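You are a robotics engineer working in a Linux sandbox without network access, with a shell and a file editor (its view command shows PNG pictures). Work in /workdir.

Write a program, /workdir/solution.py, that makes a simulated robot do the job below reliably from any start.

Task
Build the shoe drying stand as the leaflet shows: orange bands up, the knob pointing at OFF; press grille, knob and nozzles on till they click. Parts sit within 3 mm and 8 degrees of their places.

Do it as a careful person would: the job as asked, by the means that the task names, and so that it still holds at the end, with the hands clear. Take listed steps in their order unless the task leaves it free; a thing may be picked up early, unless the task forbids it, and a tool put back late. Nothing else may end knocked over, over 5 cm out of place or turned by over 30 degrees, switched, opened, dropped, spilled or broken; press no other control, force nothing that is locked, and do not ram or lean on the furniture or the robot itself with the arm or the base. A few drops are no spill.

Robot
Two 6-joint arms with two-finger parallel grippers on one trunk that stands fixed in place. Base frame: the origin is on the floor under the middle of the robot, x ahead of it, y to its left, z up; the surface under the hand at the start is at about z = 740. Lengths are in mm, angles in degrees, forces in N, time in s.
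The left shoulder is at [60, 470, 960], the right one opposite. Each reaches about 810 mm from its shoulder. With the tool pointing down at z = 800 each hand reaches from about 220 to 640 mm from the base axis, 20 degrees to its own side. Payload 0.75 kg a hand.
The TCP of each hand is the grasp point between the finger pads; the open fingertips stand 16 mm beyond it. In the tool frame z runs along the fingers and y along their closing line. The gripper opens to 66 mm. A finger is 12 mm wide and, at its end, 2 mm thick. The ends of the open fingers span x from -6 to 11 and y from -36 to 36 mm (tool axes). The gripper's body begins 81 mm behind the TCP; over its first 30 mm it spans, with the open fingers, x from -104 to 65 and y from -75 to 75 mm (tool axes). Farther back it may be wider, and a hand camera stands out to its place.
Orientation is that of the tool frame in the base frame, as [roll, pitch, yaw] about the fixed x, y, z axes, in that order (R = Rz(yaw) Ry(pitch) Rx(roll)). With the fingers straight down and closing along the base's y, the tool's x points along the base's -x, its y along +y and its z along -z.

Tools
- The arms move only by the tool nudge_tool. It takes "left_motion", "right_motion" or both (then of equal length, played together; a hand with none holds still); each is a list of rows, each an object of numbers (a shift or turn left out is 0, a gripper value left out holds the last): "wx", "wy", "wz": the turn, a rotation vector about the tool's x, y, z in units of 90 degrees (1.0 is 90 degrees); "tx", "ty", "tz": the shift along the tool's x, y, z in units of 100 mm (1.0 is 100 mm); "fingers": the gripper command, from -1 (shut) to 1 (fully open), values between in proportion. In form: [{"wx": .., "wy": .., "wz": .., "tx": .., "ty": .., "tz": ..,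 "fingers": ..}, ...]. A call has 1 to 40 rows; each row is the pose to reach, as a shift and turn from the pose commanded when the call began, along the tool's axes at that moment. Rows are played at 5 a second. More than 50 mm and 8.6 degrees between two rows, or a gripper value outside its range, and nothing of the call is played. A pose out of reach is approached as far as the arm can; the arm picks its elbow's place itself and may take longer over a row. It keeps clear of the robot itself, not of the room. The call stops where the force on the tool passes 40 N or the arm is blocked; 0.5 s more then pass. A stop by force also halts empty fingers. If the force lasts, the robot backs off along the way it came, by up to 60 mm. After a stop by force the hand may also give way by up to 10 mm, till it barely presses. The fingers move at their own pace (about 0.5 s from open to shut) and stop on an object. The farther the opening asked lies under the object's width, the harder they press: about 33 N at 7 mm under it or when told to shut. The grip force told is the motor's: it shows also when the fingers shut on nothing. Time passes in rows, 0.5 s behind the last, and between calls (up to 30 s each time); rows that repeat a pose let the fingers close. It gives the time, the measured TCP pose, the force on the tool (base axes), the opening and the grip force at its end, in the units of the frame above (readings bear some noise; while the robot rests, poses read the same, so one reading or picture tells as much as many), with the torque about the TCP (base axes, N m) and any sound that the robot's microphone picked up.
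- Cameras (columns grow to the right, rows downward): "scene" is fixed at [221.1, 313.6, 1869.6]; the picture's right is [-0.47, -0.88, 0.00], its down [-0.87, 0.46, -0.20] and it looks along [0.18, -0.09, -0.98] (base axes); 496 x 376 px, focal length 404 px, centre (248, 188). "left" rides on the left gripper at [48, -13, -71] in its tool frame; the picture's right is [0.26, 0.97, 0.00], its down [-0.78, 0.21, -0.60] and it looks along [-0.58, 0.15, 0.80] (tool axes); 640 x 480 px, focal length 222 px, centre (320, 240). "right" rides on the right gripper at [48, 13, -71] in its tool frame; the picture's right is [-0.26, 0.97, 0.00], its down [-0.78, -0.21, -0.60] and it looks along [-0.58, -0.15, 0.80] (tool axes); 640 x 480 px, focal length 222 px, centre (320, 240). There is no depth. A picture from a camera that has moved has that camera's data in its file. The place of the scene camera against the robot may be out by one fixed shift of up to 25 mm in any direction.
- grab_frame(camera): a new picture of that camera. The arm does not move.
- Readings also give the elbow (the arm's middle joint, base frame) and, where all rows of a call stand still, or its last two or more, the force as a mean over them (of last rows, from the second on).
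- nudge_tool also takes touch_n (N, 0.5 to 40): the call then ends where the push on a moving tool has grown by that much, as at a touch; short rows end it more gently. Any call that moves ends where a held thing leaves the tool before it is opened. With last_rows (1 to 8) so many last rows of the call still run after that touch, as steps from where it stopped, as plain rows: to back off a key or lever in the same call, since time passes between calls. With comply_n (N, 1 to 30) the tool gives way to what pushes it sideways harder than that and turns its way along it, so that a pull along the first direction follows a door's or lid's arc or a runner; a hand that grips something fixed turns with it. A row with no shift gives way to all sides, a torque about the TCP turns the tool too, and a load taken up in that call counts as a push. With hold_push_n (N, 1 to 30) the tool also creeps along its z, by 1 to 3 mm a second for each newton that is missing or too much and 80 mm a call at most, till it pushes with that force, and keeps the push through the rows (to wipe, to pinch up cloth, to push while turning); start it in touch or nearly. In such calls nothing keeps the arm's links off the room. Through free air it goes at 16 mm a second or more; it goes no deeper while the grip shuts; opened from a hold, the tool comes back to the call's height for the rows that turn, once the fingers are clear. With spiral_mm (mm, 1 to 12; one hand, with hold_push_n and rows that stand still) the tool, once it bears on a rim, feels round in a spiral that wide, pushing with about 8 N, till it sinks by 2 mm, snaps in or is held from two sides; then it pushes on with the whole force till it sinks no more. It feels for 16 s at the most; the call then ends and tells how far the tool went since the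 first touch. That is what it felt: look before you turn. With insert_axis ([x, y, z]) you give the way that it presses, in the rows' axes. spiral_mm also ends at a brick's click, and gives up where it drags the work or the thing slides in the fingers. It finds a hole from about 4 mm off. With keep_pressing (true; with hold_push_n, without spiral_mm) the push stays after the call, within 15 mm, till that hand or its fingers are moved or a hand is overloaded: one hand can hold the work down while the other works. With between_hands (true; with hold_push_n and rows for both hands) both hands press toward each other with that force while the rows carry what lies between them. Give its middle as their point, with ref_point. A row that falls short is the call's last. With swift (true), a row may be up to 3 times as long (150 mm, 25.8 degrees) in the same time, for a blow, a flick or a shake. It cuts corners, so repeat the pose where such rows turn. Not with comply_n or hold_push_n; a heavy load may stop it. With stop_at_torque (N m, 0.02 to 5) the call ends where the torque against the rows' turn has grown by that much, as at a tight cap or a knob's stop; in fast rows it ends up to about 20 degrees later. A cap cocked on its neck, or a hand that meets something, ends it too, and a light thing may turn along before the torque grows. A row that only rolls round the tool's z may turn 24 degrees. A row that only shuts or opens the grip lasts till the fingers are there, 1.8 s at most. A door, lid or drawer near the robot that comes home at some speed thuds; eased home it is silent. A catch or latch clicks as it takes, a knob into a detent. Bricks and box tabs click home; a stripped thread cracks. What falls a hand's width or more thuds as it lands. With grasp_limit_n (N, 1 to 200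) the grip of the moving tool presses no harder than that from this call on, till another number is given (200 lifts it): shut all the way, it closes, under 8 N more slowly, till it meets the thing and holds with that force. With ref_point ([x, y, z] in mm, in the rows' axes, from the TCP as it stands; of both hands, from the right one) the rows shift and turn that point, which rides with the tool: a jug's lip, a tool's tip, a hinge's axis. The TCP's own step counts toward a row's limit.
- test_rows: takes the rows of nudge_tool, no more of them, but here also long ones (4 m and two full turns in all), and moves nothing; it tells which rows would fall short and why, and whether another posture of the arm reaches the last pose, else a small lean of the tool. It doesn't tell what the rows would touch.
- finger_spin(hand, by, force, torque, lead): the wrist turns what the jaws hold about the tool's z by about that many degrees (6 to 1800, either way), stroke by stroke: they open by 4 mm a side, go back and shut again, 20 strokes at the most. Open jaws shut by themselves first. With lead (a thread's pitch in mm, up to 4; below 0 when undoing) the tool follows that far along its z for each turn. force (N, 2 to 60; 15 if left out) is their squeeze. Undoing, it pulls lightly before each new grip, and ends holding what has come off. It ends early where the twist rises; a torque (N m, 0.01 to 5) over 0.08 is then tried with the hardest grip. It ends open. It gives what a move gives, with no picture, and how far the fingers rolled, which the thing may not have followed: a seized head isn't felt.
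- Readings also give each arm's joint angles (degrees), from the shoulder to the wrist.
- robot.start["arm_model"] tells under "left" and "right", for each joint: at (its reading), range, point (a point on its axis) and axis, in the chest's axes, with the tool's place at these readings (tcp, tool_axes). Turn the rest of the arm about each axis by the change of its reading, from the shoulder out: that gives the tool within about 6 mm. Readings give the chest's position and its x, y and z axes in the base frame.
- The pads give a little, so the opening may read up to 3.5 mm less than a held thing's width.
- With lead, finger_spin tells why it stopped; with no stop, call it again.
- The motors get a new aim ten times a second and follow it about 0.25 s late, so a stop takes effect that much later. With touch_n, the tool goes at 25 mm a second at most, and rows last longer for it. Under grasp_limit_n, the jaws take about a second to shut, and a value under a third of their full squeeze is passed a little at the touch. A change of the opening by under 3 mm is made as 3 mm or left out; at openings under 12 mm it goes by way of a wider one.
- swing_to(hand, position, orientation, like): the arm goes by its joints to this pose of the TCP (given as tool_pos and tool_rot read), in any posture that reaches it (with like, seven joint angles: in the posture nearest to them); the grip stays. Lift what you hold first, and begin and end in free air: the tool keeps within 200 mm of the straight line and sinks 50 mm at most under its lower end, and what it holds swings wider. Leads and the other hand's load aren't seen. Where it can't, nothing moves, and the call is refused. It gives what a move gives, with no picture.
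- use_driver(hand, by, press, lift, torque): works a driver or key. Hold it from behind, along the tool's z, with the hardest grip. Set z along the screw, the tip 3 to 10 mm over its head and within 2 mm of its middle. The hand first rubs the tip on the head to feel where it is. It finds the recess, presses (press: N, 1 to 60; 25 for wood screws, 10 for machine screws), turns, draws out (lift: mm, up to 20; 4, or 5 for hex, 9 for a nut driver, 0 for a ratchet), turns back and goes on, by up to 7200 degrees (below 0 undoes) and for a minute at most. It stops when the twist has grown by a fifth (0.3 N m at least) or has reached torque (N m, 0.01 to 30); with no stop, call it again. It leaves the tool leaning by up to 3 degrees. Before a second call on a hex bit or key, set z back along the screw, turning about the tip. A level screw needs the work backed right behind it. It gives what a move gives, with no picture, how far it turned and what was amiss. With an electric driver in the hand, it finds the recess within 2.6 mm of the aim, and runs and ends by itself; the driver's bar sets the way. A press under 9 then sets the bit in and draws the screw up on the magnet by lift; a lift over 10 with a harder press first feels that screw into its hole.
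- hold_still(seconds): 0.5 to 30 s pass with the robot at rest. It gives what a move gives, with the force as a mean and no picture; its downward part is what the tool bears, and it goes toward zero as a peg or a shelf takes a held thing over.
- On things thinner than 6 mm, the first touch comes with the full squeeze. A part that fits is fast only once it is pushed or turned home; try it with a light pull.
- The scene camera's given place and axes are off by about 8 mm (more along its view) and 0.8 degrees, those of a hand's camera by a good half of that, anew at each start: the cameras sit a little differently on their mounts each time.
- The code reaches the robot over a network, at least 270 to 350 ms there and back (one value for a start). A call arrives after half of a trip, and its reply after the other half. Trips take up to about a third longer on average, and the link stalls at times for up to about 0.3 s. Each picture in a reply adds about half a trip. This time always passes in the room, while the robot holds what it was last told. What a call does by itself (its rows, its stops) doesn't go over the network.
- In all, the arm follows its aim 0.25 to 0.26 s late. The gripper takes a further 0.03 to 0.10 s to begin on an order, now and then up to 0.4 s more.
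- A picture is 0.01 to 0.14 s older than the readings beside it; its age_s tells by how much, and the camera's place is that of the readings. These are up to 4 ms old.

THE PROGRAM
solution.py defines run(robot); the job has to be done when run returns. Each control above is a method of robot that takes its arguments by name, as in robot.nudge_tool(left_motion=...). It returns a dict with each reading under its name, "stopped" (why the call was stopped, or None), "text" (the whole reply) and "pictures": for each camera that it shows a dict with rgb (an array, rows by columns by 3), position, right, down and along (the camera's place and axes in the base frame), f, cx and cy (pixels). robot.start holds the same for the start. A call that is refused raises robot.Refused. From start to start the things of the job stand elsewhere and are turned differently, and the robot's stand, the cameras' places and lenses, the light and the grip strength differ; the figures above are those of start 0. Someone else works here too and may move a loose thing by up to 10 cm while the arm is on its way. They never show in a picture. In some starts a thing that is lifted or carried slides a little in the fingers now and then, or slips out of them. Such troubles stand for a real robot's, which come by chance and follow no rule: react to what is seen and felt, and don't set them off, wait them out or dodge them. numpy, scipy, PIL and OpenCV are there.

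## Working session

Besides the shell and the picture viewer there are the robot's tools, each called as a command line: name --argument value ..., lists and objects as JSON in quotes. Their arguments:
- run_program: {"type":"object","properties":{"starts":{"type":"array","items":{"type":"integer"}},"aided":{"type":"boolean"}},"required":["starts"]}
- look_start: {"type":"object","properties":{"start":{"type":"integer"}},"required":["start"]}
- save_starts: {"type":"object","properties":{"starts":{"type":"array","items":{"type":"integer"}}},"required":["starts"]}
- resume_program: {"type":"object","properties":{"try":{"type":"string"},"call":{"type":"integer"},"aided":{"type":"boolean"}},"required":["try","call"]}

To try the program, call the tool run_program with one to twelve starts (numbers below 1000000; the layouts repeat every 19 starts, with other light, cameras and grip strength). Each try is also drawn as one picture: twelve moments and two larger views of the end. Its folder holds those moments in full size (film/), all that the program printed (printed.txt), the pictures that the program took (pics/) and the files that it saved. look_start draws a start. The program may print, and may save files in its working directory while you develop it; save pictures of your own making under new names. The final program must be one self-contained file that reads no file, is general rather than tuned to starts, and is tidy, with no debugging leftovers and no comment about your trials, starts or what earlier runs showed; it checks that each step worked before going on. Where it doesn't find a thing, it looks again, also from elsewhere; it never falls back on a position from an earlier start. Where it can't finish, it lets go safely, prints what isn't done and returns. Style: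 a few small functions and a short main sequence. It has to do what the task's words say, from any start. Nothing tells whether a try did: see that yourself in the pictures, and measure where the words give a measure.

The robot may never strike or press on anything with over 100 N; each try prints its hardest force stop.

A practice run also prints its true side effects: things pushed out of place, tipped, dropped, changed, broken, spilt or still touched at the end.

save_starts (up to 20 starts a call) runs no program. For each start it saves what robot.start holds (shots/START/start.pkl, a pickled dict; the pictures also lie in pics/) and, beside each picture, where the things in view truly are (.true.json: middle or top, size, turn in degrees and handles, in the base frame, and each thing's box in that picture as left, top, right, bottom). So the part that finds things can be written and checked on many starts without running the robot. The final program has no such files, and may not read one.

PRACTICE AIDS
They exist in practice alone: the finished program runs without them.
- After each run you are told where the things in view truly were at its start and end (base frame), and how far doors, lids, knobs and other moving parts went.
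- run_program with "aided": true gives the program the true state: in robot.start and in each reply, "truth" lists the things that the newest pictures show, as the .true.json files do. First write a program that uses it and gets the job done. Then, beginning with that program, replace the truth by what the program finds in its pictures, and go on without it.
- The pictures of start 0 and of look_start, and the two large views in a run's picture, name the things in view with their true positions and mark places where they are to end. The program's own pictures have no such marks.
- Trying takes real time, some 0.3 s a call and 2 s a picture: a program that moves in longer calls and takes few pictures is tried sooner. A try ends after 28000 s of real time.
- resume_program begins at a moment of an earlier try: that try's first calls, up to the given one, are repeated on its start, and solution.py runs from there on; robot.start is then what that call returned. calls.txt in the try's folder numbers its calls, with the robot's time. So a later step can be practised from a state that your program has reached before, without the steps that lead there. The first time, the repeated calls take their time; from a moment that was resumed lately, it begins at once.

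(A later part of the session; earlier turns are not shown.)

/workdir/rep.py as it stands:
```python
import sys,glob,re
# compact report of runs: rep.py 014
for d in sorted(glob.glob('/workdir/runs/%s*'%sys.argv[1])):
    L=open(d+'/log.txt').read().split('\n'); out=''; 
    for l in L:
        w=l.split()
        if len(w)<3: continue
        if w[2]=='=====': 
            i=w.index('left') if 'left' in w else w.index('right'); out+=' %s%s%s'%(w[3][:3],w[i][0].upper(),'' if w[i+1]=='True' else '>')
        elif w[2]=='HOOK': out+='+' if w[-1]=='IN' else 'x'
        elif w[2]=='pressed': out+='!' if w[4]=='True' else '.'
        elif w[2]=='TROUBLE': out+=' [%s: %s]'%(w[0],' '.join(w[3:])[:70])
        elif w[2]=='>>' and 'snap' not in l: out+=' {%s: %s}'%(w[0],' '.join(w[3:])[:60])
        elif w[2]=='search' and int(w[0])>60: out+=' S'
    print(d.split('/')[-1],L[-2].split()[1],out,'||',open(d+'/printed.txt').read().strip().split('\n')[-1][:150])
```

```bash
cd /workdir && python rep.py 032 2>&1 | cut -c1-220 | head -70; grep -l leant runs/032*/log.txt
```

```text
032_start74 t1233  filL [52: the filter is not where it was] S filL+. griL+! knoL+! driL+. driL+. driL+. driR+. shoL+. shoL+. lonL+. lonR+. cedL+. cedL+. cedL+. cedL+. nozL+.! nozL+.! nozR> nozL+.! nozR+.! || The stand i
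032_start75 t1153  filL+. griL+.! knoR+..! knoR driL+. driL+. driL+. driR+. shoL+. shoR> shoL+. lonL+. lonR+. cedL+. cedL+. cedR> cedL+. cedR+. nozL+! nozL+.! nozR+.! nozR+.! || The stand is built.
032_start76 t1010  filL+... griL+.! knoL+! driL+. driL+. driL+. driL+. shoL+. shoL+. lonL+. lonL+. cedL+. cedL+. cedL+. cedR> cedL+. nozL+! nozL+! nozL+! nozR+.! || The stand is built.
032_start77 t1162  filL+. griL+..! knoR> knoL+! driL+. driL+. driR> driL+. driR+. shoL+. shoL+. lonL+. lonL+. cedL+. cedL+. cedL+. cedR+.. nozL+.! nozL+.! nozR+.! nozR+.! || The stand is built.
032_start78 t1072  filL+. griL+.! knoL+! driL+. driL+. driL+. driL+. shoL+. shoL+. lonL+. lonL+. cedL+. cedL+. cedR> cedL+. cedR> cedL+. nozL+! nozL+.! nozR> nozL+.! nozR+.! || The stand is built.
032_start79 t1074  filL+. griL+.! knoL+.! driL+. driL+. driL+. driR> driL+. shoL+. shoL+. lonL+. lonL+. cedL+. cedL+. cedL+. cedR> cedL+. nozL+! nozL+.! nozL+.! nozL> nozL+! || The stand is built.
032_start80 t1130  filL+. griL+..! knoL+! driR> driL+. driL+. driL+. driL+. shoL+. shoL+. lonR> lonL+. lonL+. cedL+. cedR> cedL+. cedL+. cedL+. nozR+.! nozL> nozL+! nozL+! nozL+! || The stand is built.
032_start81 t1134  filLx+. griL+.! knoL+! driRx+. driL+. driL+. driL+. shoR+. shoL+. lonR> lonL+. lonL+. cedR+. cedL+. cedL+. cedL+. nozR> nozL+.! nozL+.! nozL+! nozL+! || The stand is built.
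032_start82 t1082  filL+. griL+.! knoL+! driL+. driL+. driL+. driL+. shoL+. shoR> shoL+. lonL+. lonL+. cedL+. cedL+. cedL+. cedL+. nozL+! nozL+! nozR> nozL+! nozR> nozL+.! || The stand is built.
032_start83 t1120  filL+. griL+.! knoL+! driL+. driL+. driL+. driR> driL+. shoL+. shoL+. lonL+. lonR+. cedL+. cedL+. cedR> cedL+. cedR> cedL+. nozL+! nozL> nozL+.! nozL+! nozR+.! || The stand is built.
032_start84 t1442  filR> [51: the filter is not where it was] S filR> filL+. griL+.! knoLxx+...! driL+. driL+. driR> driL+. driR> driL+. shoL+. shoL+. lonL+. lonR> lonL+. cedL+. cedL+. cedL+. cedL+. nozL+.! nozL+.! nozR>
032_start88 t1439  cedL> lonR> filR> filL+. griL+! knoL> knoL+.! driL+. driL+. driR> driL+. driR+. shoL+. shoR> shoL+. lonL+. lonR+. cedL+. cedL+. cedL+. cedR+... nozL+! nozL> nozL+.! nozR+.! nozR> nozR+.! || The stand i
```

View /workdir/runs/032_start82/film.png

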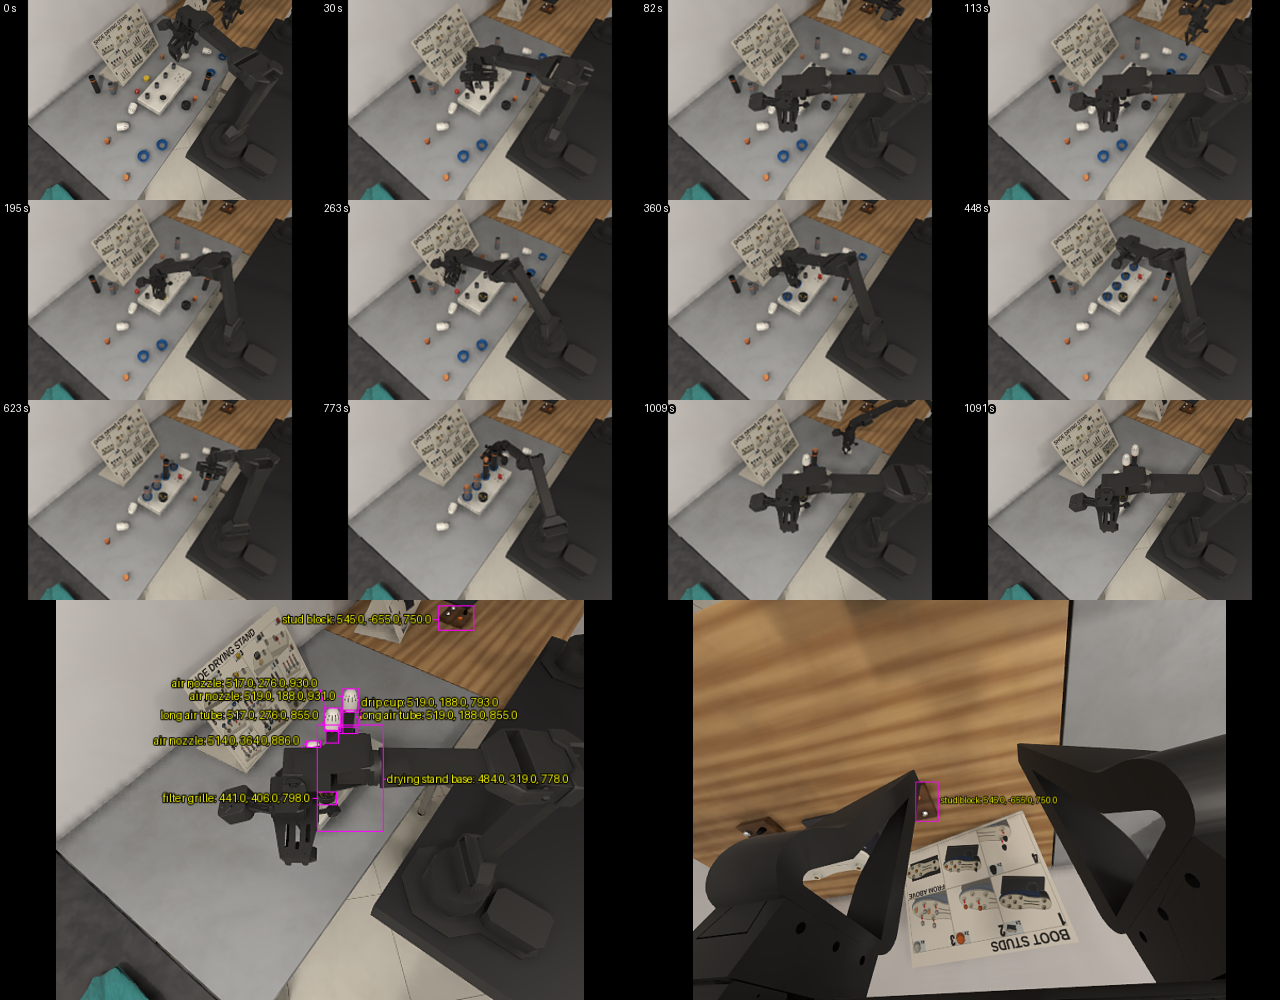

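```bash
cd /workdir && cat src/c_views.py src/d_find.py; cat mkfinal.py
```

```text
# ---------------------------------------------------------------- pictures

FINGER = ((-5, 10, 0, 2, 16), (-11, 16, 1.5, 8, 0), (-17, 23, 3.5, 15, -20), (-25, 31, 6.5, 23, -50),
          (-22, 22, 8, 30, -72))


def fingers(gap):
    """The corners of the two fingers in the tool frame."""
    finger = block(*FINGER) + (0, gap / 2, 0)
    return finger, finger * (1, -1, 1)


class View:
    """A hand's picture, with the true pose of its camera as the arm's model gives it."""

    def __init__(self, picture, model, gap):
        self.model, self.gap, self.reading = model, gap, camera_reading(picture)
        self.rgb = cv2.GaussianBlur(np.array(picture["rgb"], np.float32), (0, 0), 0.6)
        self.focal, self.centre = picture["f"], np.array([picture["cx"], picture["cy"]]) - 0.5
        self.refresh()
        model.views.add(self)

    def refresh(self):
        self.camera = self.model.camera(self.reading)
        self.eye = self.camera[:3, 3]
        clear = np.ones(self.rgb.shape[:2], np.uint8)
        for finger in fingers(self.gap):
            pixels, depth = self.project(carry(self.camera @ inverse(self.model.lens), finger))
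            cv2.fillConvexPoly(clear, cv2.convexHull(pixels[depth > 3].astype(np.int32)), 0)
        self.clear = cv2.erode(clear, np.ones((9, 9)))

    def project(self, points):
        """The pixels and depths of points."""
        local = (points - self.eye) @ self.camera[:3, :3]
        return local[..., :2] / np.maximum(local[..., 2:], 1) * self.focal + self.centre, local[..., 2]

    def ground(self, pixel, height):
        """The point at this height over the table that a pixel shows."""
        ray = self.camera[:3, :3] @ np.append((pixel - self.centre) / self.focal, 1)
        return self.eye + ray * (TABLE + height - self.eye[2]) / min(ray[2], -1e-6)

    def shows(self, points):
        pixels, depth = self.project(points)
        return (sample(self.clear, pixels, cv2.INTER_NEAREST) > 0) & (depth > 20)

    @cached_property
    def colours(self):
        """For each colour, the mask of its pixels; white and dark are judged against the table's grey."""
        pixels = self.project(grid((300, 700), (-200, 600), 20, 0))[0]
        hue, saturation, value = cv2.split(cv2.cvtColor(self.rgb, cv2.COLOR_RGB2HSV))
        plain = sample(self.clear * (saturation < 0.3), pixels, cv2.INTER_NEAREST) > 0
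        grey = np.percentile(sample(value, pixels)[plain], 45) if plain.sum() > 20 else 130
        vivid, lightness = (saturation > 0.48) & (value > 30), np.log((value + 1) / grey)
        masks = {"blue": vivid & (abs(hue - 215) < 22), "orange": vivid & (abs(hue - 22) < 10),
                 "yellow": vivid & (abs(hue - 50) < 12), "red": vivid & (abs(hue - 183) > 171),
                 "white": np.clip(0.3 + lightness, 0, 1) * (saturation < 0.3),
                 "dark": np.clip(-0.8 * lightness, 0, 1) * ~vivid}
        return {colour: np.uint8(255 * mask * self.clear) for colour, mask in masks.items()}


def sample(image, pixels, method=cv2.INTER_LINEAR):
    places = np.atleast_3d(pixels[None] if pixels.ndim < 3 else pixels)
    values = cv2.remap(image, places.astype(np.float32), None, method)
    return values[0] if pixels.ndim < 3 else values


def grid(xs, ys, step, height):
    x, y = np.meshgrid(np.arange(*xs, step), np.arange(*ys, step), indexing="ij")
    return np.dstack([x, y, np.full(x.shape, TABLE + height)])


class Sighting(NamedTuple):
    """Points of a thing, in its own frame, that a view shows at pixels; only the part along the normals counts."""
    view: View
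    thing: Thing
    points: np.ndarray
    normals: np.ndarray
    pixels: np.ndarray

    def misses(self):
        return ((self.view.project(carry(self.thing.pose, self.points))[0] - self.pixels) * self.normals).sum(1)


def outline(view, where, patch):
    """Points along the outline of a convex patch, with its outward normals in the picture."""
    pixels, depth = view.project(carry(where, patch))
    patch, pixels = patch[depth > 15], pixels[depth > 15]
    if len(patch) < 4:
        return np.zeros((0, 3)), np.zeros((0, 2))
    first = cv2.convexHull(pixels.astype(np.float32), returnPoints=False)[:, 0]
    second = np.roll(first, -1)
    sides = pixels[second] - pixels[first]
    lengths = np.linalg.norm(sides, axis=1) + 1e-6
    ends = np.cumsum(np.clip(lengths, 1, 100))
    count = np.arange(1.5, ends[-1], 3)
    side = np.searchsorted(ends, count)
    share = ((ends[side] - count) / np.clip(lengths[side], 1, 100))[:, None]
    normals = sides[:, ::-1] * (1, -1) / lengths[:, None]
    return patch[first[side]] * share + patch[second[side]] * (1 - share), normals[side]


def edges(view, thing, others):
    """The thing's edges that the view should show: points, normals and colour mixes; None if there are none."""
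    pixel, depth = view.project(thing.middle)
    outside = (abs(pixel - view.centre) - view.centre).max() * depth
    if depth < -thing.kind.size or outside > 2 * view.focal * thing.kind.size:
        return None
    outlines = [outline(view, thing.pose, patch) for patch, _ in thing.patches]
    points, normals = map(np.concatenate, zip(*outlines))
    if len(points) < 5:
        return None
    mixes = np.repeat([CONTRAST[colour] for _, colour in thing.patches], [len(o[0]) for o in outlines], axis=0)
    world = carry(thing.pose, points)
    seen = view.shows(world)
    for other in {thing, *others}:
        seen[seen] = ~other.hides(world[seen], view.eye)
    return (points[seen], normals[seen], mixes[seen]) if seen.sum() >= 5 else None


def sight(view, thing, reach, others):
    """Looks for the thing's edges within reach pixels of where they should be."""
    if not (expected := edges(view, thing, others)):
        return None
    points, normals, mixes = expected
    pixels, steps = view.project(carry(thing.pose, points))[0], np.arange(-reach - 1.5, reach + 1.6, 0.5)
    lines = pixels[:, None] + normals[:, None] * steps[:, None]
    levels = np.einsum("ijk,ik->ij", sample(view.rgb, lines), mixes)
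    drops = (levels[:, :-4] - levels[:, 4:]) * sample(view.clear, lines, cv2.INTER_NEAREST).min(1, keepdims=True)
    drops, steps = abs(drops) if thing.any_shade else drops, steps[3:-3]
    best = np.argmax(drops[:, 1:-1] * np.exp(-0.5 * (steps / reach) ** 2), axis=1)
    before, drop, after = (drops[np.arange(len(best)), best + i] for i in range(3))
    offsets = steps[best] + 0.25 * (before - after) / np.minimum(before - 2 * drop + after, -1e-6)
    found = (drop > 8) & (drop >= before) & (drop >= after)
    return Sighting(view, thing, points[found], normals[found], (pixels + normals * offsets[:, None])[found])


def support(views, thing, others=(), shifts=np.zeros(3), span=1.2):
    """How well the views bear out the thing's edges, up to 1; with several shifts, for each of them."""
    shifts, total, count = np.reshape(shifts, (-1, 1, 3)), 0, 20
    for view in views:
        if expected := edges(view, thing, others):
            points, normals, mixes = (part[::1 if len(shifts) == 1 else 1 + len(part) // 30] for part in expected)
            pixels = view.project(carry(thing.pose, points) + shifts)[0]
            across, along = (((sample(view.rgb, pixels - step) - sample(view.rgb, pixels + step)) * mixes).sum(2)
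                             for step in (span * normals, span * (normals[:, ::-1] * (1, -1))))
            drops = abs(across) - abs(along) if thing.any_shade else across
            total = total + (np.clip(drops / 20, -1, 1) * sample(view.clear, pixels, cv2.INTER_NEAREST)).sum(1)
            count += len(points)
    return (total / count + np.zeros(len(shifts))).squeeze()[()]


def adjust(sightings, free, tolerance):
    """One step that brings the free things and models into line with the sightings."""
    ends = np.cumsum([len(item.error) for item in free])
    columns = {item: np.arange(end - len(item.error), end) for item, end in zip(free, ends)}
    prior = np.concatenate([item.spread for item in free]) ** -2.0
    system, pull = np.diag(prior), prior * np.concatenate([item.error for item in free])
    views = {seen.view for seen in sightings}
    arm_motions = {view: view.model.motions(view.reading) for view in views if view.model in columns}
    for seen in sightings:
        view, misses, world = seen.view, seen.misses(), carry(seen.thing.pose, seen.points)
        pixels, depth = view.project(world)
        outward = -((pixels - view.centre) * seen.normals).sum(1)
        slopes = np.c_[seen.normals * view.focal, outward] @ view.camera[:3, :3].T / np.maximum(depth, 15)[:, None]
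        movers = [(columns[seen.thing], seen.thing.motions())] if seen.thing in columns else []
        movers += [(columns[view.model], -arm_motions[view])] if view in arm_motions else []
        index, motions = map(np.concatenate, zip(*movers))
        rows = np.c_[np.cross(world, slopes), slopes] @ motions.T
        weights = 1 / (tolerance ** 2 + misses ** 2) / math.sqrt(1 + len(misses) / 4)
        system[np.ix_(index, index)] += rows.T @ (rows * weights[:, None])
        pull[index] += rows.T @ (weights * misses)
    step = -np.linalg.solve(system, pull)
    for item in free:
        item.correct(step[columns[item]])


def fit(views, things, reaches, others=(), models=()):
    """Fits the things, and the models if any, to the edges in the views."""
    for reach in reaches:
        sightings = [s for view in views for thing in things if (s := sight(view, thing, reach, others))]
        for _ in range(2):
            adjust(sightings, [*things, *models], reach / 4)


def fit_pointer(views, knob):
    """Turns the knob to where its pointer runs, which is also seen in front of a finger."""
    pointer, views = Thing(KNOB, knob.pose), [copy(view) for view in views]
    pointer.patches = [POINTER]
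    pointer.put(knob.pose, (0, 0, 20, 1, 1, 0), knob.pose)
    for view in views:
        view.clear = np.ones_like(view.clear)
    fit(views, [pointer], (3, 2, 2))
    knob.pose = knob.pose @ spin(pointer.error[2])


def fit_closely(views, part, reaches, others):
    """Fits a part to close views, the knob and a nozzle by their markings as well, and gives its support."""
    def with_slots(slots):
        part.patches = part.kind.patches + slots
        return support(views, part, others)

    fit(views, [part], reaches, others)
    if part.kind is KNOB:
        fit_pointer(views, part)
    if part.kind is NOZZLE:
        for reaches in ((5, 3), (3, 2)):
            with_slots(max(SLOTS, key=with_slots))
            fit(views, [part], reaches, others)
    score, part.patches = support(views, part, others), part.kind.patches
    return score

# ---------------------------------------------------------------- finding things

AREA = (200, 900), (-480, 920)
CELL = 4
FOUND = 0.38  # the least support of a part that counts as found
HOLLOW = {GRILLE: ((20, 0), (24.2, 0)), KNOB: ((1.2, 0), (7.5, 0))}  # rings in the foot's hole and beside it
COLOURED = {CUP: 4, CEDAR: 4, FILTER: 1, KNOB: 1}


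def blobs(view, kind):
    """The middles of the spots that have the colour and the size of this part."""
    for contour in cv2.findContours(view.colours[kind.colour], cv2.RETR_EXTERNAL, cv2.CHAIN_APPROX_SIMPLE)[0]:
        moments = cv2.moments(cv2.convexHull(contour))
        if moments["m00"] > 20:
            pixel = np.array([moments["m10"], moments["m01"]]) / moments["m00"]
            place = view.ground(pixel, kind.height / 2)
            whole = view.project(kind.corners - kind.middle + place)[0]
            share = moments["m00"] / (cv2.contourArea(cv2.convexHull(whole.astype(np.float32))) + 1)
            if 0.55 < share < 1.9 and angle(view.eye - place, UP) < 62:
                yield pixel


def align(views):
    """Calibrates the arms roughly, so that the coloured parts fall on the same places from all views."""
    spots = {kind: [(view, pixel) for view in views for pixel in blobs(view, kind)] for kind in COLOURED}
    for radius in (70, 55, 45, 35, 25, 18, 12):
        sightings = []
        for kind, left in spots.items():
            while len(left) > 1:
                places = np.array([view.ground(pixel, kind.height / 2) for view, pixel in left])
                apart = np.linalg.norm(places[:, None] - places, axis=2)
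                densest = np.exp(-2 * (apart / radius) ** 2).sum(1).argmax()
                mark, group = Thing(kind, pose(places[densest] - kind.middle)), apart[densest] < radius
                nearest = {left[i][0]: left[i][1] for i in np.argsort(-apart[densest]) if group[i]}
                sightings += [Sighting(view, mark, np.tile(kind.middle, (2, 1)), np.eye(2), pixel)
                              for view, pixel in nearest.items() if len(nearest) > 1]
                left = [spot for spot, taken in zip(left, group) if not taken]
        free = list(dict.fromkeys([seen.thing for seen in sightings] + [view.model for view in views]))
        for _ in range(2):
            adjust(sightings, free, radius / 8)


def votes(views, colour, height):
    """Maps of the table: how much the views show the colour at this height, and how much they see there."""
    points = grid(*AREA, CELL, height)
    shown, seen = np.zeros((2, *points.shape[:2]), np.float32)
    for view in views:
        pixels, depth = view.project(points)
        steep = (view.eye[2] - TABLE - height) / np.linalg.norm(points - view.eye, axis=2)
        weight = sample(view.clear, pixels) * (depth > 20) * np.clip(steep - 0.25, 0, 0.5)
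        shown += weight * sample(view.colours[colour], pixels) / 255
        seen += weight
    return shown, seen


def summits(scores, width):
    """The indices of the local maxima, the highest first."""
    indices = np.argwhere(scores == ndimage.maximum_filter(scores, width))
    return sorted(map(tuple, indices), key=lambda index: -scores[index])


def peaks(maps, inside, around, count):
    """The places where the colour stands out most in a window against its surroundings, with the contrast."""
    means = []
    for window in (inside, around):
        shown, seen = (cv2.filter2D(image, -1, np.float32(window / window.sum())) for image in maps)
        means.append((shown + 0.01 * (means or [0])[0]) / (seen + 0.01))
    contrast = (means[0] - means[1]) * maps[1] / (maps[1] + 0.3)
    return [(contrast[cell], np.append(np.multiply(cell, CELL) + np.array(AREA)[:, 0], TABLE))
            for cell in summits(contrast, 7)[:count] if contrast[cell] > 0.02]


def window(reach):
    """The offsets of the cells round a place."""
    side = np.arange(-(reach // CELL), reach // CELL + 1) * CELL
    return np.dstack(np.meshgrid(side, side, [0], indexing="ij"))


def nearest(views, point, count):
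    showing = [view for view in views if view.shows(point[None])[0]]
    return sorted(showing, key=lambda view: math.dist(view.eye, point))[:count]


def find_stand(views):
    """The base, fitted to the views either way round."""
    maps, guesses = votes(views, "white", DECK - 10), []
    for yaw in range(0, 180, 4):
        outside = (abs(carry(spin(-yaw), window(210)))[..., :2] - (170, 75)).max(2)
        guesses += [(contrast, yaw, place) for contrast, place in peaks(maps, outside < 0, abs(outside - 12) < 12, 1)]
    _, yaw, place = max(guesses, key=lambda guess: guess[0])
    stands = [Thing(STAND, pose(place, (0, 0, yaw + half))) for half in (0, 180)]
    for stand in stands:
        fit(views, [stand], (10, 7, 5, 3))
    return stands


def find_leaflet(views, stand):
    """Finds the lower edge of the leaflet, which faces the robot from behind the base."""
    (shown, seen), guesses = votes(views, "white", 2), []
    for yaw in range(-110, -69, 2):
        x, y, _ = carry(spin(-yaw), window(240)).transpose(2, 0, 1)
        inside = (abs(x) < 210) & (abs(y - 8) < 8)
        found = peaks((shown, seen), inside, (abs(x) < 235) & (abs(y) < 16) & ~inside, 6)
        guesses += [(contrast, yaw, place) for contrast, place in found if place[0] > stand.middle[0] + 60]
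    _, yaw, place = max(guesses, key=lambda guess: guess[0])
    return Thing(LEAFLET, pose(place, (0, 0, yaw)))


def find_edge(views, limit):
    """How far ahead the table begins: the farthest line before the limit at which all views change colour."""
    points, total, count = grid((170, limit), (-200, 600), CELL, 0), 0, 50
    for view in views:
        colours, seen = sample(view.rgb, view.project(points)[0]), view.shows(points)
        seen = seen[2:] & seen[:-2]
        total = total + (np.minimum(abs(colours[2:] - colours[:-2]).sum(2), 40) * seen).sum(1)
        count = count + seen.sum(1)
    return points[1:-1, 0, 0][total / count > 0.8 * (total / count).max()].max()


def resting(kind, way):
    """The pose of a part that rests on the origin in this way."""
    height = kind.radius if way == "lying" else kind.height / 2
    return pose((0, 0, height), (0, {"upright": 0, "lying": 90, "upside down": 180}[way], 0)) @ pose(-kind.middle)


def scan(views, kind, guesses, shifts, known):
    """The support for a part at each of the guessed poses, with each shift of a window."""
    scores = [support(views, Thing(kind, guess), known, shifts, 2) for guess in guesses]
    return np.reshape(scores, (-1, *shifts.shape[:2]))


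def settle(views, kind, guesses, known, spread=ON_THE_TABLE, tries=4):
    """The thing, a little aside from one of the guessed poses, that the views bear out best."""
    shifts = window(20)
    best = summits(scan(views, kind, guesses, shifts, known), 3)[:tries]
    things = [Thing(kind, shifted(guesses[i], shifts[x, y]), spread) for i, x, y in best]
    for thing in things:
        fit(views, [thing], (4, 3, 2), known)
    return max(((support(views, thing, known), thing) for thing in things), key=lambda pair: pair[0])


def slips(view, kind, tool, grip, known):
    """Poses for a held part, each with its doubt: as it was, slid or swung a little, and what a wide scan shows."""
    for slide, pivot in product((0, 6, -6), (0, -12, 12, -25, 25)):
        doubt = 0.08 * bool(slide or pivot) + 0.002 * abs(slide)
        yield doubt, shifted(tool @ pose(turn=(0, pivot, 0)) @ grip, UP * slide)
    pivots, slides = np.arange(-84, 85, 6), window(32 + 0.4 * kind.height)[..., [0, 2, 1]] / 2
    centred, shifts = shifted(grip, (0, -carry(grip, kind.middle)[1], -8)), slides @ tool[:3, :3].T
    guesses = [tool @ pose((0, 0, 8), (0, pivot, 0)) @ centred for pivot in pivots]
    doubts = 0.08 + 0.002 * (abs(pivots)[:, None, None] + np.linalg.norm(slides, axis=2))
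    for i, x, y in summits(scan([view], kind, guesses, shifts, known) - doubts, 5)[:8]:
        yield doubts[i, x, y], shifted(guesses[i], shifts[x, y])


def candidates(views, kind, way, known, floor=0, count=30):
    """Parts of this kind that the views may show on the table, or on a higher floor, each with its support."""
    rest, apart = shifted(resting(kind, way), UP * floor), np.linalg.norm(window(kind.radius + 20), axis=2)
    yaws = range(0, 360, 24) if way == "lying" or kind is KNOB else [0]
    for points, colour in kind.marks:
        low, high = carry(rest, points).min(0), carry(rest, points).max(0)
        middle = (low + high) / 2
        maps = np.mean([votes(views, colour, low[2] + share * (high - low)[2]) for share in (0.25, 0.5, 0.85)], axis=0)
        for _, place in peaks(maps, apart <= kind.radius, abs(apart - kind.radius - 12) < 8, count):
            mark = place + UP * middle[2]
            borne = floor == 0 or any(thing.distance(place + UP * (floor - 10)) < 0 for thing in known)
            if borne and all(thing.distance(mark) > 5 for thing in known) and (near := nearest(views, mark, 6)):
                guesses = [pose(place, (0, 0, yaw)) @ shifted(rest, middle * (-1, -1, 0)) for yaw in yaws]
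                yield settle(near, kind, guesses, known)


def choose_best(found, count, known, doubt=lambda part: 0):
    """Up to count of the candidates that are well borne out and have room beside the known things."""
    chosen = []
    for score, part in sorted(found, key=lambda pair: doubt(pair[1]) - pair[0]):
        body = carry(part.pose, np.linspace(part.kind.corners, part.kind.middle, 4))
        if score > FOUND and len(chosen) < count and all(thing.distance(body).min() > -5 for thing in known + chosen):
            chosen.append(part)
    return chosen


def shades(views, thing, points, others):
    """How light the thing is at these points in each view, as a logarithm; nan where the view does not show them."""
    world, levels = carry(thing.pose, points), []
    for view in views:
        seen = view.shows(world) & ~np.any([other.hides(world, view.eye) for other in (thing, *others)], axis=0)
        pixels = view.project(world[seen])[0]
        levels.append(np.percentile(sample(view.rgb, pixels).sum(1), 30) if len(pixels) > 3 else np.nan)
    return np.log(np.add(levels, 5))


def tell_ends(views, part, others):
    """Reverses a part's pose if the hole in its foot shows at its other end. An unseen end counts as half dark."""
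    def darkness(where):
        hole, beside = (shades(views, Thing(part.kind, where), lathe([ring]), others) for ring in HOLLOW[part.kind])
        return max((beside - hole)[np.isfinite(beside - hole)], default=0.55)

    other_way = part.pose @ pose(2 * part.kind.middle, (180, 0, 0))
    note("ends", part.kind.name, part.pose[2, 2], darkness(part.pose), darkness(other_way))
    if darkness(other_way) > darkness(part.pose) + 0.15:
        part.put(other_way)


def calibrate(views):
    """Calibrates the arms on the base and on the coloured parts, and gives the base."""
    align(views)
    marks = [max(find_stand(views), key=lambda stand: support(views, stand, span=2))]
    for kind, count in COLOURED.items():
        marks += choose_best(candidates(views, kind, "upright", marks, count=count + 3), count, marks)
    fit(views, marks, (8, 6, 4, 3, 2, 2), marks, list(dict.fromkeys(view.model for view in views)))
    return marks[0]
# builds the final solution.py from src/ (no logging) and checks it
import glob,ast,re,sys,collections
out=sys.argv[1] if len(sys.argv)>1 else 'solution.py'
text='\n\n\n'.join(open(f).read().strip('\n') for f in sorted(glob.glob('/workdir/src/*.py')))+'\n'
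text=''.join(l for l in text.splitlines(True) if not l.lstrip().startswith('note(') and not l.rstrip().endswith('# dev'))
open(out,'w').write(text); tree=ast.parse(text)
words=collections.Counter(re.findall(r'[A-Za-z_]\w*',text))
loads=collections.Counter(n.id for n in ast.walk(tree) if isinstance(n,ast.Name) and isinstance(n.ctx,ast.Load))
attrs=collections.Counter(n.attr for n in ast.walk(tree) if isinstance(n,ast.Attribute) and isinstance(n.ctx,ast.Load))
for n in ast.walk(tree):
    if isinstance(n,(ast.FunctionDef,ast.ClassDef)) and not loads[n.name] and not attrs[n.name] and n.name not in('run','__init__'): print('unused',n.name)
    if isinstance(n,ast.alias) and not loads[n.asname or n.name]: print('unused import',n.name)
    if isinstance(n,ast.Attribute) and isinstance(n.ctx,ast.Store) and not attrs[n.attr]: print('unused attr',n.attr)
    if isinstance(n,ast.FunctionDef):
        L={m.id for m in ast.walk(n) if isinstance(m,ast.Name) and isinstance(m.ctx,ast.Load)}
        S={m.id for m in ast.walk(n) if isinstance(m,ast.Name) and isinstance(m.ctx,ast.Store)}|{a.arg for a in n.args.args}
        if S-L-{'_','self'}: print('unused local',n.name,S-L-{'_','self'})
        if n.end_lineno-n.lineno>24: print('long function',n.name,n.end_lineno-n.lineno+1)
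for n in tree.body:
    if isinstance(n,ast.Assign):
        for m in ast.walk(n):
            if isinstance(m,ast.Name) and isinstance(m.ctx,ast.Store) and m.id.isupper() and not loads[m.id]: print('unused const',m.id)
print(len(text.splitlines()),'lines; note' ,words['note'],'open',loads['open'],'; over 120:',sum(len(l)>120 for l in text.splitlines()),'longest',max(map(len,text.splitlines())))
```

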